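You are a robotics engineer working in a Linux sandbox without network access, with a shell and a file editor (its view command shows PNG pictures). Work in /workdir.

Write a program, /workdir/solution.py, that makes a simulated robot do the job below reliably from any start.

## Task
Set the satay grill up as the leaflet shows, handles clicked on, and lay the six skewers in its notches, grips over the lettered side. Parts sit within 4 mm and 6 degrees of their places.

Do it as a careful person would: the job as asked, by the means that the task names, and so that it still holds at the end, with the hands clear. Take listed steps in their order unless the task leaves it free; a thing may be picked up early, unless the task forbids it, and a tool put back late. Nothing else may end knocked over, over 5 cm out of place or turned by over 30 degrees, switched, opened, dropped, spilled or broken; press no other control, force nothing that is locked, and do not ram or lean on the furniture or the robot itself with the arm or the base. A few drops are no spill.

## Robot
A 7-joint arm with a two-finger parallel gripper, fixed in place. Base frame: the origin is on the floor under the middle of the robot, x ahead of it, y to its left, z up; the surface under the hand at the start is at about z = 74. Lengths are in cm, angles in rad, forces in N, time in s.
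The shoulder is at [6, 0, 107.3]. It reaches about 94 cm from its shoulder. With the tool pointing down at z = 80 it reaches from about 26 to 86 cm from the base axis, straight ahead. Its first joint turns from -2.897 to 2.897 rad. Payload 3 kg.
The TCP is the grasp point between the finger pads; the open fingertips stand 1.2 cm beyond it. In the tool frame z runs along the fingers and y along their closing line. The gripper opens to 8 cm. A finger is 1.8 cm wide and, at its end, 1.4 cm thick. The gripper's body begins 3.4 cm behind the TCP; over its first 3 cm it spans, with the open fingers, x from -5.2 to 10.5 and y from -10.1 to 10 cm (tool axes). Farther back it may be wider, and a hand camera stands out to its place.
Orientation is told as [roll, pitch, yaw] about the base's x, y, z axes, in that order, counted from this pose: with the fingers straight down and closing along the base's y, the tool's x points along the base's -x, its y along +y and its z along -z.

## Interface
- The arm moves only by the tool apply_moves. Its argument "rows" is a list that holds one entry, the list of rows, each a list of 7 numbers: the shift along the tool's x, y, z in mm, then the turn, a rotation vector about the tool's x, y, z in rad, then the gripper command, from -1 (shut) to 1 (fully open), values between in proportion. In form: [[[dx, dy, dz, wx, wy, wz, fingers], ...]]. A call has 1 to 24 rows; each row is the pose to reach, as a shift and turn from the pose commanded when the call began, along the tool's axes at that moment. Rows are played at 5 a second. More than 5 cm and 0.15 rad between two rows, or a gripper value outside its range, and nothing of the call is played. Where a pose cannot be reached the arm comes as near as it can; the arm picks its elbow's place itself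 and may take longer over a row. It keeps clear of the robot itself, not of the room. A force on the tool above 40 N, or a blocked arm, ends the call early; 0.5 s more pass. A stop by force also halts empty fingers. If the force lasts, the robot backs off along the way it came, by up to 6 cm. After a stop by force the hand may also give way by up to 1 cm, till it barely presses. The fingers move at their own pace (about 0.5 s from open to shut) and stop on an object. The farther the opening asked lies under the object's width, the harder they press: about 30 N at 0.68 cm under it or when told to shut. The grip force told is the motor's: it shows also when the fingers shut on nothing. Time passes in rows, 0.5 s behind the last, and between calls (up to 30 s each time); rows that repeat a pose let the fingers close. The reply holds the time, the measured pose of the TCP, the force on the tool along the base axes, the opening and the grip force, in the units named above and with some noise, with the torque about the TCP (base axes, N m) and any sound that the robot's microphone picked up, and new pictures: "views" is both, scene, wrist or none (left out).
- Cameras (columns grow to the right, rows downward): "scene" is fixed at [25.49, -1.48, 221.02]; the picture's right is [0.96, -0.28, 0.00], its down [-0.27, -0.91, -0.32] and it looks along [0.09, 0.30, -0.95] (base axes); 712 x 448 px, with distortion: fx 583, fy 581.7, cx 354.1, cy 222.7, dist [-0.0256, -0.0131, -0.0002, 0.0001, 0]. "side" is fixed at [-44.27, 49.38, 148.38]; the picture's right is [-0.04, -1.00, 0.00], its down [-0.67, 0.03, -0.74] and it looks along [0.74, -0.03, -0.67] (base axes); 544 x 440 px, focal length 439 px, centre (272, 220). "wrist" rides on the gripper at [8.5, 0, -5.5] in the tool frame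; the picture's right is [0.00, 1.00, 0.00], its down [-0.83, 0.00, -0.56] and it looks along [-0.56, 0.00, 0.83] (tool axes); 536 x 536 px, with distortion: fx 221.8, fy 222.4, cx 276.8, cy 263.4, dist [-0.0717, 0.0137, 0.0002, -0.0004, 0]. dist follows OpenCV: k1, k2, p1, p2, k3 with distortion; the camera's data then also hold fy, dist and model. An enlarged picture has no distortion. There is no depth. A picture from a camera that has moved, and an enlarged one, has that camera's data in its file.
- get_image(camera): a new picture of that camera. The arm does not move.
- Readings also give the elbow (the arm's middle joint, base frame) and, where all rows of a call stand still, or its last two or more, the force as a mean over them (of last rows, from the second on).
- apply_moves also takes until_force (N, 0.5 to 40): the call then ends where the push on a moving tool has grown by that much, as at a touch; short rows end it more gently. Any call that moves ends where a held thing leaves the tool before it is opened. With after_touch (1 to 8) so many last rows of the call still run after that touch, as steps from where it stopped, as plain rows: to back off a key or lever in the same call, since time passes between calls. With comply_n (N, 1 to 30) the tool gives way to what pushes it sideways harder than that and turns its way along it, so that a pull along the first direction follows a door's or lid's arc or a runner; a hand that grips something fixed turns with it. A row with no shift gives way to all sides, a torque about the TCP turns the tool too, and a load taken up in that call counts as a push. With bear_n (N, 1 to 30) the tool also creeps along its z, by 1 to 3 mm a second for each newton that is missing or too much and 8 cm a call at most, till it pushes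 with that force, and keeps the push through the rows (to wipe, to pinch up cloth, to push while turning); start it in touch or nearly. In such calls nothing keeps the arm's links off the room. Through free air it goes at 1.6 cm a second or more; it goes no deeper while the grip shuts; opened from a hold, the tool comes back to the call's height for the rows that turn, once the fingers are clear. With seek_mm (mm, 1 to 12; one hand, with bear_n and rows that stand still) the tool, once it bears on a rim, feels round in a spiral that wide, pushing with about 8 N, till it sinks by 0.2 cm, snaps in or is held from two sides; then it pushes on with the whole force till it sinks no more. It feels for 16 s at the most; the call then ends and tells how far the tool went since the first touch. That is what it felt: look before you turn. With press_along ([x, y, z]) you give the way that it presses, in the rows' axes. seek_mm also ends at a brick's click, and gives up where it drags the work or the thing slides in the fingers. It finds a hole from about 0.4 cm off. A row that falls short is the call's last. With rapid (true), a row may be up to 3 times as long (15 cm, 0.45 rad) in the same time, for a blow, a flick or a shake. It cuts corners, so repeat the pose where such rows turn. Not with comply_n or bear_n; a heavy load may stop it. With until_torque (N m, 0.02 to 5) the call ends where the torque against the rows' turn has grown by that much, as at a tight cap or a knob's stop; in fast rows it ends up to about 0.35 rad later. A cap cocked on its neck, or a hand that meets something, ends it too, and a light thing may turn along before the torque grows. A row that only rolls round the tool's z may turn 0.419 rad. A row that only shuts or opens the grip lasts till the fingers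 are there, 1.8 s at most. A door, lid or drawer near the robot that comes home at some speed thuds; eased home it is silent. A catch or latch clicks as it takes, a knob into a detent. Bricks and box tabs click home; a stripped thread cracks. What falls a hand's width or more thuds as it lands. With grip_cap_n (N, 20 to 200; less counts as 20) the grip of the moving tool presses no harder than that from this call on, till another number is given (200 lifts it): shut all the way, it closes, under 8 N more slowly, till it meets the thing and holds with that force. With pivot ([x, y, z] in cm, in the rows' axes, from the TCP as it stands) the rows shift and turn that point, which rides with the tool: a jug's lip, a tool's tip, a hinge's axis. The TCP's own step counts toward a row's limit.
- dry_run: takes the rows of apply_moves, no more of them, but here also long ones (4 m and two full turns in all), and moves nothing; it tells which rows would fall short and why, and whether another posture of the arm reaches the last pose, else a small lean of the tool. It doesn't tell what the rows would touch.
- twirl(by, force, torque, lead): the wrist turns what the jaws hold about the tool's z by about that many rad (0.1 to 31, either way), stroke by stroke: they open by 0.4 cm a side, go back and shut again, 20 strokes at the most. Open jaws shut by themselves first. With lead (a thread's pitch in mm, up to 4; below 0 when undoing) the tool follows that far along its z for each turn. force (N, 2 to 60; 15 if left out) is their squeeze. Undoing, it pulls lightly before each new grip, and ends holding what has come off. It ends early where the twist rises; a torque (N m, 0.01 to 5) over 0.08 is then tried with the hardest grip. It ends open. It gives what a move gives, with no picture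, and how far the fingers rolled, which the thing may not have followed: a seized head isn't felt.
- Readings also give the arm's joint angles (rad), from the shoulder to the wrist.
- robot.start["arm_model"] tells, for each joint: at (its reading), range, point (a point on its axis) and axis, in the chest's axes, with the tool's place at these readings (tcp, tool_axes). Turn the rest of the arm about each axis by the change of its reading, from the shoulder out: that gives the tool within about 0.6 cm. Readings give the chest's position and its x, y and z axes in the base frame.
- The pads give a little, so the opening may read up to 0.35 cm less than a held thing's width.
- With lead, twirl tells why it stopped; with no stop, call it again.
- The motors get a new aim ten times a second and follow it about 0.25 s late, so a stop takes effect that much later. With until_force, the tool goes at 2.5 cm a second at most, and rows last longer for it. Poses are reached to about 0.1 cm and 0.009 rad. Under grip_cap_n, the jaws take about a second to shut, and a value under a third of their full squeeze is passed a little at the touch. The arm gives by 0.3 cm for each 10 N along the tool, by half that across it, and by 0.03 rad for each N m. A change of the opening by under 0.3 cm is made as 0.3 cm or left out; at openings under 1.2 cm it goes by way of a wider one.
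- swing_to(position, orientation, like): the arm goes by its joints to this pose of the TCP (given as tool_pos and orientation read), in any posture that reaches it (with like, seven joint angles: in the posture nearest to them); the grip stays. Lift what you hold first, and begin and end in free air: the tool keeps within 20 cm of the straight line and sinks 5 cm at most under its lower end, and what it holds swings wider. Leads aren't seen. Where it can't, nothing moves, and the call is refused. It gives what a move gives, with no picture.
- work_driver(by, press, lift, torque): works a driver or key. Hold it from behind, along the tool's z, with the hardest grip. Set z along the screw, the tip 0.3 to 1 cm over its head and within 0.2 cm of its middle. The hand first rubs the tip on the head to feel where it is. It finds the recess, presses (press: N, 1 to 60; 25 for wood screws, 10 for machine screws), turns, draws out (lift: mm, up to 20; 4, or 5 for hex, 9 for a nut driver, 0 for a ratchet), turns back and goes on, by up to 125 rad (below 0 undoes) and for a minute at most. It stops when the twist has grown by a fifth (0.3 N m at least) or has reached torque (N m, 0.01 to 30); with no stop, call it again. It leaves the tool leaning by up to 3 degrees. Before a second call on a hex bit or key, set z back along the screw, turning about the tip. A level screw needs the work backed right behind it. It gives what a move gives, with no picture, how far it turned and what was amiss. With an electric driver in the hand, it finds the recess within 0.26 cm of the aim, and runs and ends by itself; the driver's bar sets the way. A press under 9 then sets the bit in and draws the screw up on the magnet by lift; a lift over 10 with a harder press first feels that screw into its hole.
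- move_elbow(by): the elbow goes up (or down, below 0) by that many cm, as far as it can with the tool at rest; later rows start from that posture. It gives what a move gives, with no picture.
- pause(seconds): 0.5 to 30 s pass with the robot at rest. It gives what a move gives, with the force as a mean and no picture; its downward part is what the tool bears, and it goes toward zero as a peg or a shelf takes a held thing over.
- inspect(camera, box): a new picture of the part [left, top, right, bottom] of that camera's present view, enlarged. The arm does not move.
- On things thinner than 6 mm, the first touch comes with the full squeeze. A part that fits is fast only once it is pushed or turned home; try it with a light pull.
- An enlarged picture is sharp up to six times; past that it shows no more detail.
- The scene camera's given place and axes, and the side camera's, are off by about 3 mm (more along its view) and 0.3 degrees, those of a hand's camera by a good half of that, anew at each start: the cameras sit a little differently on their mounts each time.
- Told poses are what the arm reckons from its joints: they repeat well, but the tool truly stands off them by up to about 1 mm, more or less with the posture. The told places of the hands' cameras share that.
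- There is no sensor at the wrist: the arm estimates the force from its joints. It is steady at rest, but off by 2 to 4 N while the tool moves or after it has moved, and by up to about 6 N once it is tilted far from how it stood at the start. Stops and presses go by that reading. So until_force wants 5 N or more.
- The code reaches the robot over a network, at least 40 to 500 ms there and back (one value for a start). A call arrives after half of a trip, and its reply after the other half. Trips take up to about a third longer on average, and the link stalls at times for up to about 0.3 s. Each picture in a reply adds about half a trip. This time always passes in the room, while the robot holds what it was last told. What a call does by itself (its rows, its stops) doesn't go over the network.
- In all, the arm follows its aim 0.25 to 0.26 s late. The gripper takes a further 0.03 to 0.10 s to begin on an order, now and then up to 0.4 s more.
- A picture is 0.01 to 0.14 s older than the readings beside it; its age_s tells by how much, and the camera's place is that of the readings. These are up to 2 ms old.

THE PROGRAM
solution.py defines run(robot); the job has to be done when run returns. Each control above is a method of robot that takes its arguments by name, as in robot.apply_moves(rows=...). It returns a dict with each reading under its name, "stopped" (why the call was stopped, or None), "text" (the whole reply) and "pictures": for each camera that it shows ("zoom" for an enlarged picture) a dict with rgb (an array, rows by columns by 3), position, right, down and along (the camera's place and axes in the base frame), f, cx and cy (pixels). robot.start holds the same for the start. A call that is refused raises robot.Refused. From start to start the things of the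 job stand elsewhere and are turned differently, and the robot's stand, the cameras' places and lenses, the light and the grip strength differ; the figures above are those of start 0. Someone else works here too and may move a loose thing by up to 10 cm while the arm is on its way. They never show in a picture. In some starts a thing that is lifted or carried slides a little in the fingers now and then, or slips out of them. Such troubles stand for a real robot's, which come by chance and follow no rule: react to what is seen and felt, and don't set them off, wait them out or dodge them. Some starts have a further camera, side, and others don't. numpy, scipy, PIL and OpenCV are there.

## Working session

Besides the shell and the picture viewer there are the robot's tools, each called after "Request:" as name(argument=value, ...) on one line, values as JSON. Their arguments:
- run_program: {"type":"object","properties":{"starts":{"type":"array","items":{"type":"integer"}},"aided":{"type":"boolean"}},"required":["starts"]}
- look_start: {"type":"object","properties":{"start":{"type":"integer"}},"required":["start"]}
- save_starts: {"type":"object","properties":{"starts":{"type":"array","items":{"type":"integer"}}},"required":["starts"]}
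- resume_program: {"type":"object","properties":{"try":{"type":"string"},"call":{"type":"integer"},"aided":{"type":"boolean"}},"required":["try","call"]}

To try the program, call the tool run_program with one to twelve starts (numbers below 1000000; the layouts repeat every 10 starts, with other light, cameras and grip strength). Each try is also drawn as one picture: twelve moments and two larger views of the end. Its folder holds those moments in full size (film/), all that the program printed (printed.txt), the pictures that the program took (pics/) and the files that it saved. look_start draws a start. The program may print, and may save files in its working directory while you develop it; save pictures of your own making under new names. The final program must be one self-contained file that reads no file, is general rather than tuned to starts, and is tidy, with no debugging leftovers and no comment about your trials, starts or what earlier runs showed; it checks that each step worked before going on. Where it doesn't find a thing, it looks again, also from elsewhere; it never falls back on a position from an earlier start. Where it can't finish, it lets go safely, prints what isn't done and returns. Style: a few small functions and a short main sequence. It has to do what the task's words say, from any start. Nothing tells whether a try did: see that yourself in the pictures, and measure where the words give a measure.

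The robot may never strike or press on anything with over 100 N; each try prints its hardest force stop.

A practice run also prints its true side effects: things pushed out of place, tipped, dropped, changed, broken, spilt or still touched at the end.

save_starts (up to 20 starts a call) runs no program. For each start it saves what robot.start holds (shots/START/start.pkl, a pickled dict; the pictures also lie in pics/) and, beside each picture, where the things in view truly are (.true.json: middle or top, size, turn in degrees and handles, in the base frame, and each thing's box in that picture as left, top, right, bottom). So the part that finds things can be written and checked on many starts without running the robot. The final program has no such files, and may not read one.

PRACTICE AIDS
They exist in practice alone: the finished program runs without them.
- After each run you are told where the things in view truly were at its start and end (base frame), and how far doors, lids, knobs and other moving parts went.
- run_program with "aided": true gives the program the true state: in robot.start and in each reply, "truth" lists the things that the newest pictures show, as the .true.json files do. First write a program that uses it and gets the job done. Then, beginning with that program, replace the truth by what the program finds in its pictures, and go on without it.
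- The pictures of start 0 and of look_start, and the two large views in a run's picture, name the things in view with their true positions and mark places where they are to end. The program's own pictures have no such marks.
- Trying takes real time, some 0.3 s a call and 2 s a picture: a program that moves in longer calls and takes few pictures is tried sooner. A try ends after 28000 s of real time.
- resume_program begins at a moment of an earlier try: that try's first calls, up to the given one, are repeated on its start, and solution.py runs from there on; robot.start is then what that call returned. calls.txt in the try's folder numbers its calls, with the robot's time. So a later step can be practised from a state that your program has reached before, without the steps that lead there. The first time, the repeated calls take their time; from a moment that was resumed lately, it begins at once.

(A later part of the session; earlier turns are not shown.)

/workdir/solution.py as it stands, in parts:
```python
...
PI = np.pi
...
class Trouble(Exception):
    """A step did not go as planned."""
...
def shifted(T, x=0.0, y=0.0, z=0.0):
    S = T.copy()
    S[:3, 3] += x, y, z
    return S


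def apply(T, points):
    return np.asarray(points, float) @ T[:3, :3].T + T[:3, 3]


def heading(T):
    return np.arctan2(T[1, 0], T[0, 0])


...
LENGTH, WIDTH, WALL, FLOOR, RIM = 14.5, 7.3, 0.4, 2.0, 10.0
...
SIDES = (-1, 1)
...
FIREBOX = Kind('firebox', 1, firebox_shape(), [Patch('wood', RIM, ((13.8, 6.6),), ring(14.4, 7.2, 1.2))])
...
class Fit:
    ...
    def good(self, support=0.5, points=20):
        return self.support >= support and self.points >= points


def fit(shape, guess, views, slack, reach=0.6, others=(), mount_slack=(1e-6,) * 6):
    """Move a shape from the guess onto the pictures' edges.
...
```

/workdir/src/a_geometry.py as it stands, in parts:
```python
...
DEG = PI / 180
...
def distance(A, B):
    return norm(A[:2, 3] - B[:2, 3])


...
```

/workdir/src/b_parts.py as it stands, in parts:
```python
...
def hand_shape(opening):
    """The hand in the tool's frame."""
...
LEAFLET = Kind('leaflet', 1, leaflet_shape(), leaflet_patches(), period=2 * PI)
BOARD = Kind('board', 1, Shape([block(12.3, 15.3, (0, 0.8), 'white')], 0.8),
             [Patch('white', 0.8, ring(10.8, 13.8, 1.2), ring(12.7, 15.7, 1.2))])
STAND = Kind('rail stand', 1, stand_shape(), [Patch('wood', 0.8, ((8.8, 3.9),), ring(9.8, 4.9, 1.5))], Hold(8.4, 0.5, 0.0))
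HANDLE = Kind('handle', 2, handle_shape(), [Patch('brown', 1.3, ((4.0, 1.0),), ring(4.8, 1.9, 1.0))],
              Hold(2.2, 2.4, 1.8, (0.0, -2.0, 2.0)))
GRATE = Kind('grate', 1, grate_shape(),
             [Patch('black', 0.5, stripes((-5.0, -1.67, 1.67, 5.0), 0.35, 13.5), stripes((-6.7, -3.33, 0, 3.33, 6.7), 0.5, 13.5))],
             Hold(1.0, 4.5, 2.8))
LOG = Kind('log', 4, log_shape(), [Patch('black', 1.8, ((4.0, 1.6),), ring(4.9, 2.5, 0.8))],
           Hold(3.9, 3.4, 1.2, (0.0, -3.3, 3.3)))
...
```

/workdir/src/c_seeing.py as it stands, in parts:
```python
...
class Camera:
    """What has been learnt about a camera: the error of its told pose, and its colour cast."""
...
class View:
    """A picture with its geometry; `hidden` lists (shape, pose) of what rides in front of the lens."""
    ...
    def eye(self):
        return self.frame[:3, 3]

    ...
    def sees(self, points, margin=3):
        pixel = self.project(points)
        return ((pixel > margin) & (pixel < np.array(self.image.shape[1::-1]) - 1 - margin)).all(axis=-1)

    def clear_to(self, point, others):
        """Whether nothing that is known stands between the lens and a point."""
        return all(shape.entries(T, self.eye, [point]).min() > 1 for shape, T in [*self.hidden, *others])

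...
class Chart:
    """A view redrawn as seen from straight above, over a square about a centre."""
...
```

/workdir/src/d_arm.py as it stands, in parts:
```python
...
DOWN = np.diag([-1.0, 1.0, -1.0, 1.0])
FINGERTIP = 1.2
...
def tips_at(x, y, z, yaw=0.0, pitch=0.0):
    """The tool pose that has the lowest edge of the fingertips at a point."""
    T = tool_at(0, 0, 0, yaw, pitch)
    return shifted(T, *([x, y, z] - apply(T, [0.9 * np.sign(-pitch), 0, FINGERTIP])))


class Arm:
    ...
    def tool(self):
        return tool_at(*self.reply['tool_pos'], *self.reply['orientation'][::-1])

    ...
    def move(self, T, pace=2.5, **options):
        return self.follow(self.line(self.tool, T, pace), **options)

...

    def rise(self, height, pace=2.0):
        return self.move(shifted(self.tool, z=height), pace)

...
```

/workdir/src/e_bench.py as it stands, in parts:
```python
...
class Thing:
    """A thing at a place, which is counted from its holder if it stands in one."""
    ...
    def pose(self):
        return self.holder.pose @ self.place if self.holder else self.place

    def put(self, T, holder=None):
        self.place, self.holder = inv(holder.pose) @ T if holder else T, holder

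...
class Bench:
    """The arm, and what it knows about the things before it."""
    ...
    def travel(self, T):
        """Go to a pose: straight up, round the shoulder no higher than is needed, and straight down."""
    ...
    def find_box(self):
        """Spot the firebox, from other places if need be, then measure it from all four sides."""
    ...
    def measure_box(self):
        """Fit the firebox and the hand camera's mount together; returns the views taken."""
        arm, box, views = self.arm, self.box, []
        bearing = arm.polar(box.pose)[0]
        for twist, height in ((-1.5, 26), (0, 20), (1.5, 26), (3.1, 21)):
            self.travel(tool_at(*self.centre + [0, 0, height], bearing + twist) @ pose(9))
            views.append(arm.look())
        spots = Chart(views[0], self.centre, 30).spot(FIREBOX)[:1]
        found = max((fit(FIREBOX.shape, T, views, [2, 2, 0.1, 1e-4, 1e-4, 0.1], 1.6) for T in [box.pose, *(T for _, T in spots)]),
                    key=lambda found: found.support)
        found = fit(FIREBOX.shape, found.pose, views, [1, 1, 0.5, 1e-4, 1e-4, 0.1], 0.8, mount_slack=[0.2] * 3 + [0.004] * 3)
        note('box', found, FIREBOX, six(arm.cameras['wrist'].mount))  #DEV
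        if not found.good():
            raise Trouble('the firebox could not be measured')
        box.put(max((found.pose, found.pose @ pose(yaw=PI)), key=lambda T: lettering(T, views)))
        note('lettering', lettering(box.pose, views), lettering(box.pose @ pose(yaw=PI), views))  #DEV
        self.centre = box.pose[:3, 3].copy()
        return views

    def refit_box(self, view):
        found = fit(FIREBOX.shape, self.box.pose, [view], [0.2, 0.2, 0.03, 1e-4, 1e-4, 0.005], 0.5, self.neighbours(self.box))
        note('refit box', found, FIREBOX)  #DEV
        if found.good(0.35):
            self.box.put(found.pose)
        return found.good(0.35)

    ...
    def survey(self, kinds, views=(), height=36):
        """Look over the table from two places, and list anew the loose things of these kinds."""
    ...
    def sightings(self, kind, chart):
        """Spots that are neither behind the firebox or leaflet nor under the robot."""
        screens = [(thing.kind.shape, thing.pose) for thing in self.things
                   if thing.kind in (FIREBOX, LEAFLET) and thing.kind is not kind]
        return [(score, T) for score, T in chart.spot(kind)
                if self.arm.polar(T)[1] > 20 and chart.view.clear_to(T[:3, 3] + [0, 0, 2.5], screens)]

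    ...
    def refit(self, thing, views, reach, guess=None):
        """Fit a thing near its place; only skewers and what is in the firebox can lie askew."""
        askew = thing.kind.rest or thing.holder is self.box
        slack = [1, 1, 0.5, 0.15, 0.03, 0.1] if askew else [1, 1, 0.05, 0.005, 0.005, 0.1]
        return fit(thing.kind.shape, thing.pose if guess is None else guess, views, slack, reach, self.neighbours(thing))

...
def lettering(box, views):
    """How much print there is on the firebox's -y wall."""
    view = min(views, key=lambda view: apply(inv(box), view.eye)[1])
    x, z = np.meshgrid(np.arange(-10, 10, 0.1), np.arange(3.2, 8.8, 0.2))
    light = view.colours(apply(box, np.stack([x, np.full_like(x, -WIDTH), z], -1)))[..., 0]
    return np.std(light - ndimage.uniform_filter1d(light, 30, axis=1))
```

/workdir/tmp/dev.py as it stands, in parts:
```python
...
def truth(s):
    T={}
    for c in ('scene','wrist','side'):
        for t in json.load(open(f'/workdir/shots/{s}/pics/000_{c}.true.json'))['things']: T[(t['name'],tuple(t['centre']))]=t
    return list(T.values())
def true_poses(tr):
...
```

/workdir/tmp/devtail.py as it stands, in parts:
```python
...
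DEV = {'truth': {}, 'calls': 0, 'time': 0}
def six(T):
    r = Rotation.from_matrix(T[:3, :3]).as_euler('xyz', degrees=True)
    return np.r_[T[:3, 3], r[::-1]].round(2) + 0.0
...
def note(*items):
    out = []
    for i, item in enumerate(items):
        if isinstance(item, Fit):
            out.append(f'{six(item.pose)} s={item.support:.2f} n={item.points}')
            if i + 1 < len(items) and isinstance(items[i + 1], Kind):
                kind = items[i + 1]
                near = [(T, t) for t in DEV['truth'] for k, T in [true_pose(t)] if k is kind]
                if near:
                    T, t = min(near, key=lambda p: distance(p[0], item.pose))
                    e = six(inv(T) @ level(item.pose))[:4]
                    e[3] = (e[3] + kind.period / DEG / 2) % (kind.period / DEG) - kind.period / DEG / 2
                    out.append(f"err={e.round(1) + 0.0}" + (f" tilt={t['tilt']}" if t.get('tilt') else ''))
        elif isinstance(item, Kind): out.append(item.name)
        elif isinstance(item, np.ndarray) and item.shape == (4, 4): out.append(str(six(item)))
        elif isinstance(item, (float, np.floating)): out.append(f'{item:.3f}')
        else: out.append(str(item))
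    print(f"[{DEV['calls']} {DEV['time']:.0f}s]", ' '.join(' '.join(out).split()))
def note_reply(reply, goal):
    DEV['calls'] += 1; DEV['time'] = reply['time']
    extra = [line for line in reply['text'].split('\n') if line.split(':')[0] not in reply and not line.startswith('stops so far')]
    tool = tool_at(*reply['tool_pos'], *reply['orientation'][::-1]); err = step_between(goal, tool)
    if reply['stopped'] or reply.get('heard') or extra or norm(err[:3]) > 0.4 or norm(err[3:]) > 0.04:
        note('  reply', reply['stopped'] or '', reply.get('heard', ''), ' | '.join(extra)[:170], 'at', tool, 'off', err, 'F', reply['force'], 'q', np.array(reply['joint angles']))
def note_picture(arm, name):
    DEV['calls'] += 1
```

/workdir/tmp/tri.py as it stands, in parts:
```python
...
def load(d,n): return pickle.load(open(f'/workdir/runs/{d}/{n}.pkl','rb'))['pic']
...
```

```bash
cd /workdir; ls runs; cat runs/*_start9/printed.txt
```

```text
002_start1
003_start3
004_start3
005_start3
006_start3
007_start3
008_start3
009_start3
010_start0
010_start9
[2 0s] first [ 39.95 45.64 74. 135.92 0. 0. ] s=0.00 n=0 err=[-0.3 -0.2 0. -1.1] firebox
[14 21s] box [ 39.61 45.72 74.07 136.69 0. 0. ] s=0.64 n=1319 err=[ 0. 0. 0.1 -0.3] firebox [0.01 0.06 0.04 0. 0.02 0.09]
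[14 21s] lettering 0.081 0.016
[14 21s] final [ 39.61 45.72 74.07 136.69 0. 0. ] s=0.00 n=0 err=[ 0. 0. 0.1 -0.3] firebox 136.692
[22 36s] scores [0.75 0.27 0.26 0.2 0.2 0.19]
[22 36s] seen [ 52.61 55.12 74.07 -44.08 0. 0. ] s=0.00 n=0 leaflet
[22 36s] scores [0.97 0.24 0.13 0.13 0.12 0.11]
[22 36s] seen [ 55.41 15.12 74.07 135.92 0. 0. ] s=0.00 n=0 board
[22 36s] scores [3.37 0.33 0.3 0.27 0.27 0.25]
[22 36s] seen [ 25.55 26.06 74.07 135. 0. 0. ] s=0.00 n=0 rail stand
[22 36s] scores [0.97 0.49 0.38 0.29 0.12 0.12]
[22 36s] seen [ 15.81 58.32 74.07 132.24 0. 0. ] s=0.00 n=0 err=[0. 0.1 0.1 1.2] grate
[22 36s] scores [5.22 2.42 1.05 0.92 0.66 0.66]
[22 36s] seen [ 21.55 41.26 74.07 130. 0. 0. ] s=0.00 n=0 err=[ 0.4 -0.3 0.1 -3. ] handle
[22 36s] seen [ 6.21 63.52 74.07 50. 0. 0. ] s=0.00 n=0 err=[-0.2 -0.1 0.1 -3. ] handle
[22 36s] scores [1.64 1.59 1.56 0.89 0.66 0.66]
[22 36s] seen [16.61 80.32 74.07 47.37 0. 0. ] s=0.00 n=0 err=[-0.8 -0.1 0.1 6.4] log
[22 36s] seen [-11.39 60.72 74.07 132.63 0. 0. ] s=0.00 n=0 err=[-0.3 -0.1 0.1 4.6] log
[22 36s] seen [ 35.41 79.12 74.07 170.53 0. 0. ] s=0.00 n=0 err=[-0.2 -0.3 0.1 2.5] log
[22 36s] seen [-8.05 59.26 74.07 0. 0. 0. ] s=0.00 n=0 err=[-3.5 -1.8 0.1 52. ] log
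[22 36s] scores [2.25 2.09 1.36 1.06 0.46 0.39]
[22 36s] seen [ 52.75 15.26 75.52 132.24 0. 0. ] s=0.00 n=0 err=[ 0.1 -0.7 0. -2.8] shrimp skewer
[22 36s] seen [ 56.35 18.86 75.52 132.24 0. 0. ] s=0.00 n=0 err=[ 0. -0.6 0. -2.8] shrimp skewer
[22 36s] seen [ 48.61 11.12 75.52 135.92 0. 0. ] s=0.00 n=0 err=[0.2 0.1 0. 0.9] shrimp skewer
[22 36s] seen [ 45.41 7.92 75.52 132.24 0. 0. ] s=0.00 n=0 err=[ 0.2 -0.4 0. -2.8] shrimp skewer
[22 36s] scores [2.77 2.25 0.11]
[22 36s] seen [ 72.68 29.19 74.82 -168.98 0. 0. ] s=0.00 n=0 err=[ 0.7 -0.3 -0.1 0. ] vegetable skewer
[22 36s] seen [ 59.41 21.92 75.62 135.92 0. 0. ] s=0.00 n=0 err=[0. 0.1 0. 0.9] vegetable skewer
cpu 70.946998643
```

```bash
cd /workdir; python3 - <<'EOF'
s=open('src/e_bench.py').read()
old=s[s.index("        found = fit(FIREBOX.shape, found.pose, views, [1, 1, 0.5"):s.index("        note('lettering'")]
new="""        if not found.good(0.25):
            raise Trouble('the firebox could not be measured')
        box.put(max((found.pose, found.pose @ pose(yaw=PI)), key=lambda T: lettering(T, views)))
        note('rough box', found, FIREBOX)  #DEV
        box.put(pose(*box.pose[:2, 3], self.feel_rim() - RIM, heading(box.pose)))
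        found = fit(FIREBOX.shape, box.pose, views, [1, 1, 0.01, 1e-4, 1e-4, 0.1], 0.8, mount_slack=[0.2] * 3 + [0.004] * 3)
        note('box', found, FIREBOX, six(arm.cameras['wrist'].mount))  #DEV
        box.put(found.pose)
"""
s=s.replace(old,new)
s=s.replace("""    def refit_box(self, view):""","""    def feel_rim(self):
        \"\"\"The height of the rim, by a light touch.\"\"\"
        arm = self.arm
        rim = max((apply(self.box.pose, [0, side * (WIDTH - WALL / 2), RIM]) for side in SIDES), key=lambda point: norm(point[:2]))
        arm.asked_opening = 0
        self.travel(tips_at(*rim + [0, 0, 1.0], heading(arm.tool @ DOWN)))
        arm.rise(-2.0, 0.1, until_force=6)
        note('touch', arm.reply['stopped'], arm.reply['force'])  #DEV
        if not arm.reply['stopped']:
            raise Trouble('the firebox is not where it was seen')
        return arm.tool[2, 3] - FINGERTIP

    def refit_box(self, view):""")
open('src/e_bench.py','w').write(s)
s=open('src/d_arm.py').read()
s=s.replace("""    def rise(self, height, pace=2.0):
        return self.move(shifted(self.tool, z=height), pace)""","""    def rise(self, height, pace=2.0, **options):
        return self.move(shifted(self.tool, z=height), pace, **options)""")
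open('src/d_arm.py','w').write(s)
s=open('tmp/devtail.py').read()
s=s.replace("""    print(f"[{DEV['calls']} {DEV['time']:.0f}s]", ' '.join(' '.join(out).split()))""","""    line = f"[{DEV['calls']} {DEV['time']:.0f}s] " + ' '.join(' '.join(out).split()).replace('[ ', '[').replace(' ]', ']')
    if DEV.get('offline'): print(line)
    else:
        with open('log.txt', 'a') as f: f.write(line + '\\n')""")
s=s.replace("""    DEV['calls'] += 1
""","""    DEV['calls'] += 1
    if not DEV.get('offline'):
        import json
        with open('looks.txt', 'a') as f: f.write(json.dumps([DEV['calls'], name, arm.opening, arm.tool.tolist(), arm.reply['elbow'], arm.cameras[name].mount.tolist()]) + '\\n')
""") if False else s[:s.index('def note_picture')]+'''def note_picture(arm, name):
    DEV['calls'] += 1
    import json
    with open('looks.txt', 'a') as f:
        f.write(json.dumps([DEV['calls'], name, arm.opening, arm.tool.tolist(), arm.reply['elbow'], arm.cameras[name].mount.tolist()]) + '\\n')
'''
open('tmp/devtail.py','w').write(s)
EOF
cat > tmp/exp3.py <<'EOF'
def run(robot):
    import json
    bench=Bench(robot)
    DEV['truth']=robot.start.get('truth',[]); json.dump(DEV['truth'],open('truth.json','w'))
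    bench.arm.asked_opening=8
    bench.find_box(); note('first',Fit(bench.box.pose,0,0),FIREBOX)
    views=bench.measure_box(); note('final',bench.box.pose)
    bench.survey([],views)
EOF
cat src/[a-y]_*.py tmp/devtail.py tmp/exp3.py > solution.py; python3 -c "
import solution"
```

```text
(no output)
```

Request:
run_program(starts=[21,22,23,24,25,26,27,28], aided=true)

```text
start 21: the program ran to its end; ended at 42 s after 24 calls; force stops 0; side effects: none; picture: runs/011_start21/film.png
truly, at the start (base frame, cm): grill firebox middle [55.6, 33.3, 79.1], turned -47.0 degrees; fire grate middle [35.1, 54.7, 76.2], turned 60.0 degrees; charcoal log middle [18.4, 62.1, 75.7], turned -41.0 degrees; charcoal log middle [37.6, 77.9, 75.7], turned -71.0 degrees; charcoal log middle [22.8, 72.0, 75.7], turned 49.0 degrees; charcoal log middle [55.1, 50.7, 75.7], turned -134.0 degrees; notched rail middle [42.2, 22.3, 76.3], turned -46.0 degrees; notched rail middle [45.4, 25.4, 76.3], turned -46.0 degrees; shrimp skewer middle [64.1, -4.0, 75.1], turned -128.0 degrees; vegetable skewer middle [81.6, 13.4, 75.6], turned 45.0 degrees; shrimp skewer middle [70.7, 2.6, 75.5], turned 45.0 degrees; shrimp skewer middle [74.4, 6.2, 75.5], turned 45.0 degrees; vegetable skewer middle [86.1, 15.4, 75.6], turned -132.0 degrees; shrimp skewer middle [78.0, 9.8, 75.5], turned 45.0 degrees; grill handle middle [9.8, 56.2, 75.2], turned 31.0 degrees; grill handle middle [18.1, 44.9, 75.2], turned 59.0 degrees
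truly, at the end (base frame, cm): grill firebox middle [55.6, 33.3, 79.1], turned -47.0 degrees; fire grate middle [35.1, 54.7, 76.2], turned 60.0 degrees; charcoal log middle [18.4, 62.1, 75.7], turned -41.0 degrees; charcoal log middle [37.6, 77.9, 75.7], turned -71.0 degrees; charcoal log middle [22.8, 72.0, 75.7], turned 49.0 degrees; charcoal log middle [55.1, 50.7, 75.7], turned -134.0 degrees; notched rail middle [42.2, 22.3, 76.3], turned -46.0 degrees; notched rail middle [45.4, 25.4, 76.3], turned -46.0 degrees; shrimp skewer middle [64.1, -4.0, 75.1], turned -128.0 degrees; vegetable skewer middle [81.6, 13.4, 75.6], turned 45.0 degrees; shrimp skewer middle [70.7, 2.6, 75.5], turned 45.0 degrees; shrimp skewer middle [74.4, 6.2, 75.5], turned 45.0 degrees; vegetable skewer middle [86.1, 15.4, 75.6], turned -132.0 degrees; shrimp skewer middle [78.0, 9.8, 75.5], turned 45.0 degrees; grill handle middle [9.8, 56.2, 75.2], turned 31.0 degrees; grill handle middle [18.1, 44.9, 75.2], turned 59.0 degrees

start 22: the program ran to its end; ended at 39 s after 24 calls; force stops 0; side effects: none; picture: runs/011_start22/film.png
truly, at the start (base frame, cm): grill firebox middle [46.8, 34.4, 79.1], turned -51.0 degrees; fire grate middle [28.2, 53.8, 76.2], turned 49.0 degrees; charcoal log middle [5.3, 55.6, 75.7], turned -61.0 degrees; charcoal log middle [43.1, 79.4, 75.7], turned -140.0 degrees; charcoal log middle [37.4, 74.4, 75.7], turned -138.0 degrees; charcoal log middle [58.0, 48.3, 75.7], turned 3.0 degrees; notched rail middle [37.1, 17.5, 76.3], turned -50.0 degrees; notched rail middle [40.4, 20.3, 76.3], turned -50.0 degrees; shrimp skewer middle [58.3, -5.4, 75.1], turned -142.0 degrees; vegetable skewer middle [75.6, 11.9, 75.6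], turned 40.0 degrees; shrimp skewer middle [63.8, 2.1, 75.5], turned 40.0 degrees; shrimp skewer middle [67.7, 5.4, 75.5], turned 40.0 degrees; vegetable skewer middle [72.2, 37.4, 74.8], turned -136.0 degrees; shrimp skewer middle [71.7, 8.7, 75.5], turned 40.0 degrees; grill handle middle [16.0, 39.3, 75.2], turned 79.0 degrees; grill handle middle [17.9, 60.5, 75.2], turned 118.0 degrees
truly, at the end (base frame, cm): grill firebox middle [46.8, 34.4, 79.1], turned -51.0 degrees; fire grate middle [28.2, 53.8, 76.2], turned 49.0 degrees; charcoal log middle [5.3, 55.6, 75.7], turned -61.0 degrees; charcoal log middle [43.1, 79.4, 75.7], turned -140.0 degrees; charcoal log middle [37.4, 74.4, 75.7], turned -138.0 degrees; charcoal log middle [58.0, 48.3, 75.7], turned 3.0 degrees; notched rail middle [37.1, 17.5, 76.3], turned -50.0 degrees; notched rail middle [40.4, 20.3, 76.3], turned -50.0 degrees; shrimp skewer middle [58.3, -5.4, 75.1], turned -142.0 degrees; vegetable skewer middle [75.6, 11.9, 75.6], turned 40.0 degrees; shrimp skewer middle [63.8, 2.1, 75.5], turned 40.0 degrees; shrimp skewer middle [67.7, 5.4, 75.5], turned 40.0 degrees; vegetable skewer middle [72.2, 37.4, 74.8], turned -136.0 degrees; shrimp skewer middle [71.7, 8.7, 75.5], turned 40.0 degrees; grill handle middle [16.0, 39.3, 75.2], turned 79.0 degrees; grill handle middle [17.9, 60.5, 75.2], turned 118.0 degrees

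start 23: the program ran to its end; ended at 37 s after 24 calls; force stops 0; side effects: none; picture: runs/011_start23/film.png
truly, at the start (base frame, cm): grill firebox middle [52.0, 14.6, 79.1], turned -92.0 degrees; fire grate middle [53.0, 41.7, 76.2], turned 0.0 degrees; charcoal log middle [44.5, 60.5, 75.7], turned -143.0 degrees; charcoal log middle [71.4, 32.0, 75.7], turned 77.0 degrees; charcoal log middle [56.3, 57.9, 75.7], turned -175.0 degrees; charcoal log middle [66.7, 57.7, 75.7], turned 74.0 degrees; notched rail middle [35.3, 18.3, 76.3], turned -91.0 degrees; notched rail middle [39.7, 18.2, 76.3], turned -91.0 degrees; shrimp skewer middle [36.0, -12.8, 75.5], turned 2.0 degrees; vegetable skewer middle [69.2, 13.7, 74.8], turned -163.0 degrees; shrimp skewer middle [42.3, -18.3, 75.5], turned -3.0 degrees; shrimp skewer middle [47.4, -18.5, 75.5], turned -3.0 degrees; vegetable skewer middle [60.3, -21.4, 75.6], turned 2.0 degrees; shrimp skewer middle [52.5, -18.7, 75.5], turned -3.0 degrees; grill handle middle [34.4, 48.6, 75.2], turned -21.0 degrees; grill handle middle [33.1, 63.1, 75.2], turned 53.0 degrees
truly, at the end (base frame, cm): grill firebox middle [52.0, 14.6, 79.1], turned -92.0 degrees; fire grate middle [53.0, 41.7, 76.2], turned 0.0 degrees; charcoal log middle [44.5, 60.5, 75.7], turned -143.0 degrees; charcoal log middle [71.4, 32.0, 75.7], turned 77.0 degrees; charcoal log middle [56.3, 57.9, 75.7], turned -175.0 degrees; charcoal log middle [66.7, 57.7, 75.7], turned 74.0 degrees; notched rail middle [35.3, 18.3, 76.3], turned -91.0 degrees; notched rail middle [39.7, 18.2, 76.3], turned -91.0 degrees; shrimp skewer middle [36.0, -12.8, 75.5], turned 2.0 degrees; vegetable skewer middle [69.2, 13.7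, 74.8], turned -163.0 degrees; shrimp skewer middle [42.3, -18.3, 75.5], turned -3.0 degrees; shrimp skewer middle [47.4, -18.5, 75.5], turned -3.0 degrees; vegetable skewer middle [60.3, -21.4, 75.6], turned 2.0 degrees; shrimp skewer middle [52.5, -18.7, 75.5], turned -3.0 degrees; grill handle middle [34.4, 48.6, 75.2], turned -21.0 degrees; grill handle middle [33.1, 63.1, 75.2], turned 53.0 degrees

start 24: the program ran to its end; ended at 44 s after 22 calls; force stops 0; side effects: none; picture: runs/011_start24/film.png
truly, at the start (base frame, cm): grill firebox middle [58.7, 22.5, 79.1], turned -41.0 degrees; fire grate middle [37.7, 39.0, 76.2], turned 48.0 degrees; charcoal log middle [16.9, 55.0, 75.7], turned -80.0 degrees; charcoal log middle [42.0, 71.8, 75.7], turned -67.0 degrees; charcoal log middle [33.5, 63.1, 75.7], turned 123.0 degrees; charcoal log middle [29.2, 50.2, 75.7], turned -68.0 degrees; notched rail middle [42.2, 8.3, 76.3], turned -49.0 degrees; notched rail middle [45.5, 11.2, 76.3], turned -49.0 degrees; shrimp skewer middle [61.3, -14.3, 75.2], turned -135.0 degrees; vegetable skewer middle [82.6, -1.9, 75.6], turned 45.0 degrees; shrimp skewer middle [71.8, -12.7, 75.5], turned 45.0 degrees; shrimp skewer middle [75.4, -9.1, 75.5], turned 45.0 degrees; vegetable skewer middle [86.2, 1.7, 75.6], turned 45.0 degrees; shrimp skewer middle [79.0, -5.5, 75.5], turned 45.0 degrees; grill handle middle [13.9, 40.1, 75.2], turned -78.0 degrees; grill handle middle [25.9, 24.2, 75.2], turned -106.0 degrees
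truly, at the end (base frame, cm): grill firebox middle [58.7, 22.5, 79.1], turned -41.0 degrees; fire grate middle [37.7, 39.0, 76.2], turned 48.0 degrees; charcoal log middle [16.9, 55.0, 75.7], turned -80.0 degrees; charcoal log middle [42.0, 71.8, 75.7], turned -67.0 degrees; charcoal log middle [33.5, 63.1, 75.7], turned 123.0 degrees; charcoal log middle [29.2, 50.2, 75.7], turned -68.0 degrees; notched rail middle [42.2, 8.3, 76.3], turned -49.0 degrees; notched rail middle [45.5, 11.2, 76.3], turned -49.0 degrees; shrimp skewer middle [61.3, -14.3, 75.2], turned -135.0 degrees; vegetable skewer middle [82.6, -1.9, 75.6], turned 45.0 degrees; shrimp skewer middle [71.8, -12.7, 75.5], turned 45.0 degrees; shrimp skewer middle [75.4, -9.1, 75.5], turned 45.0 degrees; vegetable skewer middle [86.2, 1.7, 75.6], turned 45.0 degrees; shrimp skewer middle [79.0, -5.5, 75.5], turned 45.0 degrees; grill handle middle [13.9, 40.1, 75.2], turned -78.0 degrees; grill handle middle [25.9, 24.2, 75.2], turned -106.0 degrees

start 25: the program ran to its end; ended at 36 s after 24 calls; force stops 0; side effects: none; picture: runs/011_start25/film.png
truly, at the start (base frame, cm): grill firebox middle [47.7, 41.4, 79.1], turned -40.0 degrees; fire grate middle [31.5, 60.9, 76.2], turned 46.0 degrees; charcoal log middle [5.0, 70.5, 75.7], turned -13.0 degrees; charcoal log middle [19.4, 74.0, 75.7], turned -112.0 degrees; charcoal log middle [51.3, 59.7, 75.7], turned -41.0 degrees; charcoal log middle [44.1, 78.2, 75.7], turned -141.0 degrees; notched rail middle [33.6, 29.8, 76.3], turned -44.0 degrees; notched rail middle [36.6, 33.0, 76.3], turned -44.0 degrees; shrimp skewer middle [60.2, 1.9, 75.5], turned 45.0 degrees; vegetable skewer middle [74.5, 16.4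, 75.6], turned 45.0 degrees; shrimp skewer middle [63.8, 5.5, 75.5], turned 45.0 degrees; shrimp skewer middle [67.3, 9.2, 75.5], turned 45.0 degrees; vegetable skewer middle [82.7, 22.6, 75.4], turned -103.0 degrees; shrimp skewer middle [70.9, 12.8, 75.5], turned 45.0 degrees; grill handle middle [9.2, 56.0, 75.2], turned 76.0 degrees; grill handle middle [18.1, 43.9, 75.2], turned 54.0 degrees
truly, at the end (base frame, cm): grill firebox middle [47.7, 41.4, 79.1], turned -40.0 degrees; fire grate middle [31.5, 60.9, 76.2], turned 46.0 degrees; charcoal log middle [5.0, 70.5, 75.7], turned -13.0 degrees; charcoal log middle [19.4, 74.0, 75.7], turned -112.0 degrees; charcoal log middle [51.3, 59.7, 75.7], turned -41.0 degrees; charcoal log middle [44.1, 78.2, 75.7], turned -141.0 degrees; notched rail middle [33.6, 29.8, 76.3], turned -44.0 degrees; notched rail middle [36.6, 33.0, 76.3], turned -44.0 degrees; shrimp skewer middle [60.2, 1.9, 75.5], turned 45.0 degrees; vegetable skewer middle [74.5, 16.4, 75.6], turned 45.0 degrees; shrimp skewer middle [63.8, 5.5, 75.5], turned 45.0 degrees; shrimp skewer middle [67.3, 9.2, 75.5], turned 45.0 degrees; vegetable skewer middle [82.7, 22.6, 75.4], turned -103.0 degrees; shrimp skewer middle [70.9, 12.8, 75.5], turned 45.0 degrees; grill handle middle [9.2, 56.0, 75.2], turned 76.0 degrees; grill handle middle [18.1, 43.9, 75.2], turned 54.0 degrees

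start 26: the program ran to its end; ended at 37 s after 25 calls; force stops 0; side effects: none; picture: runs/011_start26/film.png
truly, at the start (base frame, cm): grill firebox middle [41.5, 40.5, 79.1], turned -42.0 degrees; fire grate middle [22.1, 59.9, 76.2], turned 45.0 degrees; charcoal log middle [3.5, 70.9, 75.7], turned -31.0 degrees; charcoal log middle [16.2, 75.3, 75.7], turned -101.0 degrees; charcoal log middle [37.6, 74.4, 75.7], turned -124.0 degrees; charcoal log middle [25.2, 83.9, 75.7], turned 138.0 degrees; notched rail middle [26.3, 30.0, 76.3], turned -47.0 degrees; notched rail middle [29.5, 33.0, 76.3], turned -47.0 degrees; shrimp skewer middle [50.6, 1.2, 75.2], turned 38.0 degrees; vegetable skewer middle [67.2, 19.7, 75.6], turned 47.0 degrees; shrimp skewer middle [56.7, 8.5, 75.5], turned 47.0 degrees; shrimp skewer middle [60.2, 12.2, 75.5], turned 47.0 degrees; vegetable skewer middle [62.1, 40.7, 74.8], turned -116.0 degrees; shrimp skewer middle [63.7, 16.0, 75.5], turned 47.0 degrees; grill handle middle [2.3, 54.5, 75.2], turned 54.0 degrees; grill handle middle [10.6, 44.1, 75.2], turned 67.0 degrees
truly, at the end (base frame, cm): grill firebox middle [41.5, 40.5, 79.1], turned -42.0 degrees; fire grate middle [22.1, 59.9, 76.2], turned 45.0 degrees; charcoal log middle [3.5, 70.9, 75.7], turned -31.0 degrees; charcoal log middle [16.2, 75.3, 75.7], turned -101.0 degrees; charcoal log middle [37.6, 74.4, 75.7], turned -124.0 degrees; charcoal log middle [25.2, 83.9, 75.7], turned 138.0 degrees; notched rail middle [26.3, 30.0, 76.3], turned -47.0 degrees; notched rail middle [29.5, 33.0, 76.3], turned -47.0 degrees; shrimp skewer middle [50.6, 1.2, 75.2], turned 38.0 degrees; vegetable skewer middle [67.2, 19.7, 75.6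], turned 47.0 degrees; shrimp skewer middle [56.7, 8.5, 75.5], turned 47.0 degrees; shrimp skewer middle [60.2, 12.2, 75.5], turned 47.0 degrees; vegetable skewer middle [62.1, 40.7, 74.8], turned -116.0 degrees; shrimp skewer middle [63.7, 16.0, 75.5], turned 47.0 degrees; grill handle middle [2.3, 54.5, 75.2], turned 54.0 degrees; grill handle middle [10.6, 44.1, 75.2], turned 67.0 degrees

start 27: the program ran to its end; ended at 44 s after 25 calls; force stops 0; side effects: none; picture: runs/011_start27/film.png
truly, at the start (base frame, cm): grill firebox middle [41.3, 49.9, 79.1], turned -36.0 degrees; fire grate middle [19.9, 65.1, 76.2], turned 44.0 degrees; charcoal log middle [-0.3, 80.8, 75.7], turned 137.0 degrees; charcoal log middle [16.7, 78.6, 75.7], turned 50.0 degrees; charcoal log middle [45.9, 65.3, 75.7], turned -144.0 degrees; charcoal log middle [30.0, 83.1, 75.7], turned 132.0 degrees; notched rail middle [28.7, 35.7, 76.3], turned -45.0 degrees; notched rail middle [31.8, 38.8, 76.3], turned -45.0 degrees; shrimp skewer middle [46.1, 13.1, 74.7], turned 46.0 degrees; vegetable skewer middle [68.1, 29.3, 75.6], turned 51.0 degrees; shrimp skewer middle [58.3, 13.1, 75.5], turned -129.0 degrees; shrimp skewer middle [61.7, 21.4, 75.5], turned 51.0 degrees; vegetable skewer middle [74.7, 31.7, 75.6], turned -138.0 degrees; shrimp skewer middle [64.9, 25.4, 75.5], turned 51.0 degrees; grill handle middle [2.3, 64.5, 75.2], turned 83.0 degrees; grill handle middle [10.4, 48.2, 75.2], turned -137.0 degrees
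truly, at the end (base frame, cm): grill firebox middle [41.3, 49.9, 79.1], turned -36.0 degrees; fire grate middle [19.9, 65.1, 76.2], turned 44.0 degrees; charcoal log middle [-0.3, 80.8, 75.7], turned 137.0 degrees; charcoal log middle [16.7, 78.6, 75.7], turned 50.0 degrees; charcoal log middle [45.9, 65.3, 75.7], turned -144.0 degrees; charcoal log middle [30.0, 83.1, 75.7], turned 132.0 degrees; notched rail middle [28.7, 35.7, 76.3], turned -45.0 degrees; notched rail middle [31.8, 38.8, 76.3], turned -45.0 degrees; shrimp skewer middle [46.1, 13.1, 74.7], turned 46.0 degrees; vegetable skewer middle [68.1, 29.3, 75.6], turned 51.0 degrees; shrimp skewer middle [58.3, 13.1, 75.5], turned -129.0 degrees; shrimp skewer middle [61.7, 21.4, 75.5], turned 51.0 degrees; vegetable skewer middle [74.7, 31.7, 75.6], turned -138.0 degrees; shrimp skewer middle [64.9, 25.4, 75.5], turned 51.0 degrees; grill handle middle [2.3, 64.5, 75.2], turned 83.0 degrees; grill handle middle [10.4, 48.2, 75.2], turned -137.0 degrees

start 28: the program ran to its end; ended at 41 s after 24 calls; force stops 0; side effects: none; picture: runs/011_start28/film.png
truly, at the start (base frame, cm): grill firebox middle [60.0, 15.6, 79.1], turned -94.0 degrees; fire grate middle [58.0, 41.7, 76.2], turned 0.0 degrees; charcoal log middle [49.2, 54.1, 75.7], turned 0.0 degrees; charcoal log middle [55.0, 53.1, 75.7], turned -2.0 degrees; charcoal log middle [62.1, 55.5, 75.7], turned -3.0 degrees; charcoal log middle [73.2, 54.8, 75.7], turned -147.0 degrees; notched rail middle [41.4, 18.1, 76.3], turned -98.0 degrees; notched rail middle [45.8, 17.5, 76.3], turned -98.0 degrees; shrimp skewer middle [40.8, -17.7, 75.5], turned -1.0 degrees; vegetable skewer middle [61.2, -17.9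, 75.6], turned -1.0 degrees; shrimp skewer middle [45.9, -17.7, 75.5], turned -1.0 degrees; shrimp skewer middle [51.0, -17.8, 75.5], turned -1.0 degrees; vegetable skewer middle [83.1, -12.5, 74.8], turned 163.0 degrees; shrimp skewer middle [56.1, -17.8, 75.5], turned -1.0 degrees; grill handle middle [57.9, 66.7, 75.2], turned 100.0 degrees; grill handle middle [40.5, 49.2, 75.2], turned 1.0 degrees
truly, at the end (base frame, cm): grill firebox middle [60.0, 15.6, 79.1], turned -94.0 degrees; fire grate middle [58.0, 41.7, 76.2], turned 0.0 degrees; charcoal log middle [49.2, 54.1, 75.7], turned 0.0 degrees; charcoal log middle [55.0, 53.1, 75.7], turned -2.0 degrees; charcoal log middle [62.1, 55.5, 75.7], turned -3.0 degrees; charcoal log middle [73.2, 54.8, 75.7], turned -147.0 degrees; notched rail middle [41.4, 18.1, 76.3], turned -98.0 degrees; notched rail middle [45.8, 17.5, 76.3], turned -98.0 degrees; shrimp skewer middle [40.8, -17.7, 75.5], turned -1.0 degrees; vegetable skewer middle [61.2, -17.9, 75.6], turned -1.0 degrees; shrimp skewer middle [45.9, -17.7, 75.5], turned -1.0 degrees; shrimp skewer middle [51.0, -17.8, 75.5], turned -1.0 degrees; vegetable skewer middle [83.1, -12.5, 74.8], turned 163.0 degrees; shrimp skewer middle [56.1, -17.8, 75.5], turned -1.0 degrees; grill handle middle [57.9, 66.7, 75.2], turned 100.0 degrees; grill handle middle [40.5, 49.2, 75.2], turned 1.0 degrees
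```

```bash
cd /workdir; ls runs | tail -8 | tr '\n' ' '; cat runs/*_start21/log.txt; grep -h "\] box\|letter\|touch" runs/*_start2[2-8]/log.txt | cut -c1-150; ls runs/*_start21/pics | tr '\n' ' '; cut -c1-20 runs/*_start21/looks.txt | tr '\n' ' '
```

```text
011_start21 011_start22 011_start23 011_start24 011_start25 011_start26 011_start27 011_start28 [2 0s] first [55.34 33.35 74. 132.24 0. 0.] s=0.00 n=0 err=[-0.2 -0.2 0. -0.8] firebox
[14 21s] rough box [55.41 33.48 73.87 132.78 0. 0.] s=0.50 n=1327 err=[-0.3 0. -0.1 -0.2] firebox
[17 28s] reply stopped in row 12: the force on the tool changed by as much as was asked; the commanded pose now lies on the row's line, as far along as the tool got at [60.59 38.38 85.25 31.78 0. 179.94] off [-0.03 -0.03 -1.17 0. -0. -0.] F [1.1, -0.8, 2.5] q [0.3 0.67 0.35 1.73 -0.3 0.79 -2.9]
[17 28s] touch stopped in row 12: the force on the tool changed by as much as was asked; the commanded pose now lies on the row's line, as far along as the tool got [1.1, -0.8, 2.5]
[17 28s] box [55.6 33.3 74.05 -47.45 0. 0.] s=0.76 n=1332 err=[0. 0. 0. -0.5] firebox [0.09 0.06 -0.55 -0.03 0.02 0.09]
[17 28s] lettering 0.132 0.020
[17 28s] final [55.6 33.3 74.05 -47.45 0. 0.]
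[16 25s] touch stopped in row 14: the force on the tool changed by as much as was asked; the commanded pose now lies on the row's line, as far along a
[16 25s] box [46.87 34.41 74.07 -51.32 0. 0.] s=0.72 n=1324 err=[0. 0.1 0.1 -0.3] firebox [-0.05 -0.08 -0.23 -0.01 -0.05 0.3]
[16 25s] lettering 0.118 0.012
[16 24s] touch stopped in row 14: the force on the tool changed by as much as was asked; the commanded pose now lies on the row's line, as far along a
[16 24s] box [52.02 14.67 74.02 -91.81 0. 0.] s=0.71 n=1327 err=[-0.1 0. 0. 0.2] firebox [0.08 0.1 0.05 0.02 0.09 0.14]
[16 24s] lettering 0.128 0.026
[15 30s] touch stopped in row 12: the force on the tool changed by as much as was asked; the commanded pose now lies on the row's line, as far along a
[15 30s] box [58.68 22.5 74.01 -40.83 0. 0.] s=0.63 n=1350 err=[0. 0. 0. 0.2] firebox [0.19 0.05 -0.12 -0.07 0.02 0.15]
[15 30s] lettering 0.081 0.019
[17 25s] touch stopped in row 14: the force on the tool changed by as much as was asked; the commanded pose now lies on the row's line, as far along a
[17 25s] box [47.7 41.43 74.02 -40.24 0. 0.] s=0.60 n=1324 err=[0. 0. 0. -0.2] firebox [-0.1 0.07 -0.04 0. -0.06 0.15]
[17 25s] lettering 0.106 0.022
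[17 23s] touch stopped in row 14: the force on the tool changed by as much as was asked; the commanded pose now lies on the row's line, as far along a
[17 23s] box [41.41 40.56 73.98 -42.49 0. 0.] s=0.73 n=1311 err=[-0.1 0. 0. -0.5] firebox [0.1 0.21 0.14 0. 0.07 0.19]
[17 23s] lettering 0.151 0.011
[17 28s] touch stopped in row 14: the force on the tool changed by as much as was asked; the commanded pose now lies on the row's line, as far along a
[17 28s] box [41.28 49.82 73.96 -36.55 0. 0.] s=0.71 n=1327 err=[0. -0.1 0. -0.5] firebox [-0.2 0.12 -0.06 0. -0.15 0.01]
[17 28s] lettering 0.119 0.017
[16 26s] touch stopped in row 13: the force on the tool changed by as much as was asked; the commanded pose now lies on the row's line, as far along a
[16 26s] box [60.03 15.69 74.08 -93.89 0. 0.] s=0.73 n=1336 err=[-0.1 0. 0.1 0.1] firebox [0.06 0.09 -0.23 0.02 0.08 0.08]
[16 26s] lettering 0.101 0.030
000_scene.json 000_scene.png 000_side.json 000_side.png 000_wrist.json 000_wrist.png 001_scene.json 001_scene.png 002_wrist.json 002_wrist.png 006_wrist.json 006_wrist.png 010_wrist.json 010_wrist.png 014_wrist.json 014_wrist.png 018_wrist.json 018_wrist.png 026_scene.json 026_scene.png 027_wrist.json 027_wrist.png 030_scene.json 030_scene.png 031_wrist.json 031_wrist.png [1, "scene", 8.0, [[ [2, "wrist", 8.0, [[ [5, "wrist", 8.0, [[ [8, "wrist", 8.0, [[ [11, "wrist", 8.0, [ [14, "wrist", 8.0, [ [20, "scene", 0.0, [ [21, "wrist", 0.0, [ [23, "scene", 0.0, [ [24, "wrist", 0.0, [ 
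```

```bash
cd /workdir; cat >> tmp/dev.py <<'EOF'
exec(open('/workdir/tmp/devtail.py').read()); DEV['offline']=True
import os
def rundir(name): return sorted(glob.glob(f'/workdir/runs/{name}' if '_' in str(name) else f'/workdir/runs/*_start{name}'))[-1]
def load_pic(f):
    d=json.load(open(f[:-4]+'.json')); d['rgb']=cv2.imread(f)[:,:,::-1].copy(); return d
class Looks:
    """views of a run by call number"""
    def __init__(s,name):
        s.dir=rundir(name); s.rows=[json.loads(l) for l in open(s.dir+'/looks.txt')]
        s.files=[f for f in sorted(glob.glob(s.dir+'/pics/*.png'),key=lambda f:int(os.path.basename(f).split('_')[0])) if not os.path.basename(f).startswith('000')]
        s.files=s.files[len(s.files)-len(s.rows):]
        s.cams={'wrist':Camera(),'scene':Camera()}; s.calls=[r[0] for r in s.rows]
        for r in s.rows: s.cams[r[1]].mount=np.array(r[5])
        for c in s.calls[:12]: s[c]
        if os.path.exists(s.dir+'/truth.json'): DEV['truth']=json.load(open(s.dir+'/truth.json'))
    def __getitem__(s,call):
        i=s.calls.index(call); r=s.rows[i]
        v=View(load_pic(s.files[i]),s.cams[r[1]],[(hand_shape(round(r[2],1)),np.array(r[3]))]); v.name=r[1]; v.tool=np.array(r[3]); v.opening=r[2]; return v
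class FakeRobot:
    start=pickle.load(open('/workdir/shots/0/start.pkl','rb'))
def fake_bench(B):
    b=Bench(FakeRobot); b.box=Thing(FIREBOX,B); b.things=[b.box]; b.centre=B[:3,3].copy(); return b
def logged(name,key):
    import re
    for l in open(rundir(name)+'/log.txt'):
        if key in l:
            x,y,z,a,p,r=map(float,re.search(r'\[([^\]]*)\]',l.split(key)[1]).group(1).split()); yield int(l[1:].split()[0]),pose(x,y,z,a*DEG,p*DEG,r*DEG)
EOF
cat > tmp/t14.py <<'EOF'
exec(open('/workdir/tmp/dev.py').read())
for s in sys.argv[1:]:
    L=Looks(s); B=next(logged(s,'final'))[1]; b=fake_bench(B)
    views=[L[c] for c in L.calls[-8:]]; tp=true_poses(DEV['truth'])
    charts=[Chart(v,b.centre,min(65,1.8*(v.eye[2]-74))) for v in views]
    print('==',s)
    for kind in (LEAFLET,BOARD,STAND,GRATE,HANDLE,LOG):
        S=[(sc,T,c.view,i) for i,c in enumerate(charts) if kind not in (LEAFLET,BOARD) or i>3 for sc,T in b.sightings(kind,c)[:kind.count+2]]
        S.sort(key=lambda s:-s[0]*(1 if s[2].name=='scene' else 0.8)); P=[]
        for sc,T,v,i in S:
            if all(distance(T,U)>2 for _,U,_ in P) and len(P)<kind.count+3: P.append((sc,T,i))
        line=kind.name[:6]; best=None
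        for sc,T,i in P:
            th=Thing(kind,T); wv=[v for v in views if v.name=='wrist' and v.sees(T[:3,3]+[0,0,2],20) and v.clear_to(T[:3,3]+[0,0,2.5],[(FIREBOX.shape,B)])]
            f=b.refit(th,wv,1.6) if wv else Fit(T,0,0)
            m=[distance(f.pose,U) for kk,U in tp if kk is kind]
            line+=' |v%d %d s%d n%d %s'%(i,sc*100,f.support*100,f.points,('%.1f'%min(m) if min(m)<1.5 else 'X') if m else six(inv(B)@f.pose)[[0,1,3]].round().astype(int).tolist())
            if best is None or f.support>best.support: best=f
        if kind is LEAFLET: b.things.append(Thing(kind,P[0][1]))
        print(line)
EOF
(python3 tmp/t14.py 21 22 23 > tmp/o1 &  python3 tmp/t14.py 24 27 28 > tmp/o2; wait); cat tmp/o1 tmp/o2
```

```text
== 21
leafle |v4 86 s98 n96 [-12, 23, 5] |v4 46 s68 n91 [-25, 22, 5] |v4 46 s62 n184 [-1, 24, 6] |v7 50 s23 n112 [9, -14, 143]
board |v6 61 s92 n370 [32, -2, -178] |v4 33 s47 n370 [26, -2, -178] |v7 30 s54 n346 [36, -5, 93]
rail s |v7 95 s52 n820 0.1 |v5 72 s29 n681 X |v1 52 s24 n500 X |v3 51 s15 n328 X
grate |v6 65 s99 n1242 0.1 |v3 58 s99 n1242 0.1 |v6 46 s66 n1025 X |v6 44 s67 n1162 X
handle |v4 98 s98 n332 0.1 |v6 95 s99 n98 0.0 |v0 65 s28 n285 X |v3 60 s18 n303 X |v1 59 s20 n207 X
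log |v6 99 s100 n100 0.0 |v6 99 s99 n234 0.0 |v6 98 s99 n300 0.0 |v6 97 s100 n200 0.1 |v2 76 s100 n200 0.1 |v2 73 s100 n200 0.1 |v6 56 s9 n165 X
== 22
leafle |v6 91 s95 n171 [-8, 24, 7] |v4 58 s29 n95 [-44, -18, -113] |v6 52 s0 n0 [-34, 18, -147] |v4 51 s0 n0 [-10, 35, -169]
board |v6 70 s83 n368 [35, 1, -179] |v5 39 s55 n334 [36, -5, -180] |v5 37 s58 n330 [36, -7, -179]
rail s |v6 84 s53 n853 0.1 |v4 44 s23 n496 X |v6 43 s25 n595 X |v2 53 s9 n294 X
grate |v6 71 s97 n1238 0.1 |v6 47 s66 n1351 X |v6 46 s67 n1291 X |v3 51 s97 n1238 0.1
handle |v4 98 s100 n234 0.0 |v6 98 s100 n303 0.0 |v3 58 s22 n228 X |v0 57 s25 n348 X |v7 56 s22 n549 X
log |v6 96 s98 n429 0.0 |v4 95 s97 n286 0.0 |v6 87 s94 n288 0.0 |v4 81 s0 n0 X |v4 81 s99 n204 0.1 |v6 69 s0 n100 X |v4 62 s0 n155 X
== 23
leafle |v4 88 s98 n179 [5, 26, 1] |v6 50 s43 n41 [-4, 39, 142] |v4 49 s64 n104 [16, 27, 1] |v5 46 s47 n76 [18, 28, 6]
board |v5 79 s95 n277 [33, -1, 179] |v4 44 s64 n204 [33, -7, 179] |v6 37 s25 n202 [64, 34, 92] |v4 35 s56 n275 [33, 1, 179]
rail s |v4 75 s55 n622 0.2 |v1 62 s33 n335 X |v6 39 s25 n450 X |v4 38 s32 n369 X
grate |v4 58 s98 n1446 0.1 |v6 55 s98 n1445 0.1 |v7 54 s98 n1446 0.1 |v4 38 s66 n1200 X
handle |v4 97 s100 n201 0.2 |v6 94 s99 n368 0.2 |v3 78 s28 n196 X |v3 53 s22 n297 X |v0 51 s27 n210 X
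log |v4 99 s100 n147 0.2 |v4 99 s100 n200 0.2 |v6 98 s95 n403 0.1 |v6 90 s100 n296 0.2 |v2 76 s100 n296 0.2 |v2 75 s100 n296 0.3 |v1 69 s36 n222 X
== 24
leafle |v6 90 s91 n154 [8, 16, -5] |v6 69 s35 n77 [8, 22, 179] |v6 60 s31 n76 [-5, 23, -179] |v5 42 s24 n132 [-29, 0, 174]
board |v4 64 s75 n349 [34, -11, 177] |v4 45 s51 n351 [33, -14, 178] |v6 34 s0 n0 [65, 20, 85]
rail s |v4 87 s47 n889 0.3 |v6 55 s24 n457 X |v5 64 s51 n398 X |v4 47 s28 n303 X
grate |v4 57 s93 n1185 0.1 |v5 53 s97 n1016 0.1 |v4 38 s66 n410 X |v6 38 s65 n795 X
handle |v4 98 s99 n171 0.1 |v4 97 s94 n344 0.1 |v3 89 s94 n344 0.1 |v6 60 s31 n312 X |v0 63 s8 n281 X
log |v6 98 s100 n200 0.2 |v6 97 s96 n226 0.1 |v6 96 s96 n265 0.2 |v6 96 s100 n178 0.3 |v4 71 s0 n100 X |v6 66 s10 n273 X |v6 63 s12 n285 X
== 27
leafle |v4 86 s94 n140 [16, 19, -9] |v4 48 s17 n47 [8, 34, 133] |v6 48 s0 n0 [-42, 9, -140] |v5 45 s18 n137 [1, -15, -140]
board |v6 61 s88 n270 [33, -8, 177] |v6 41 s53 n320 [33, -15, 178] |v4 41 s0 n0 [64, 18, 81] |v4 32 s37 n264 [-48, -7, 80]
rail s |v4 77 s48 n879 0.2 |v4 61 s1 n287 X |v6 54 s8 n571 X |v4 53 s26 n349 X
grate |v4 59 s92 n1135 0.1 |v4 39 s65 n1199 X |v7 49 s92 n1134 0.1 |v4 38 s63 n1252 X
handle |v4 97 s98 n311 0.1 |v4 95 s99 n180 0.1 |v3 84 s99 n312 0.1 |v1 63 s30 n336 X |v3 58 s25 n413 X
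log |v6 99 s100 n165 0.3 |v6 98 s94 n152 0.3 |v6 96 s100 n288 0.0 |v6 96 s92 n293 0.1 |v1 86 s29 n242 X |v2 76 s100 n288 0.0 |v4 59 s0 n174 X
== 28
leafle |v6 89 s94 n147 [-10, 18, -1] |v4 67 s0 n0 [-10, 23, -174] |v4 55 s0 n0 [-39, 0, -145] |v6 54 s0 n0 [-23, 23, -174]
board |v6 81 s94 n285 [34, -4, -177] |v6 46 s45 n371 [26, -5, -177] |v6 44 s54 n319 [30, -1, 93] |v4 35 s22 n296 [-42, -43, -167]
rail s |v4 88 s51 n803 0.1 |v4 57 s35 n527 X |v2 70 s49 n158 X |v6 51 s0 n174 X
grate |v4 55 s97 n1427 0.1 |v4 34 s66 n974 X |v3 42 s97 n1427 0.1 |v4 33 s44 n1202 X
handle |v4 99 s99 n302 0.1 |v6 99 s96 n110 0.2 |v1 57 s27 n325 X |v3 56 s17 n301 X |v3 56 s17 n304 X
log |v6 98 s100 n229 0.1 |v6 97 s97 n271 0.3 |v4 62 s20 n286 X |v6 61 s14 n432 X |v6 60 s13 n263 X |v2 74 s97 n271 0.2 |v4 58 s10 n260 X
```

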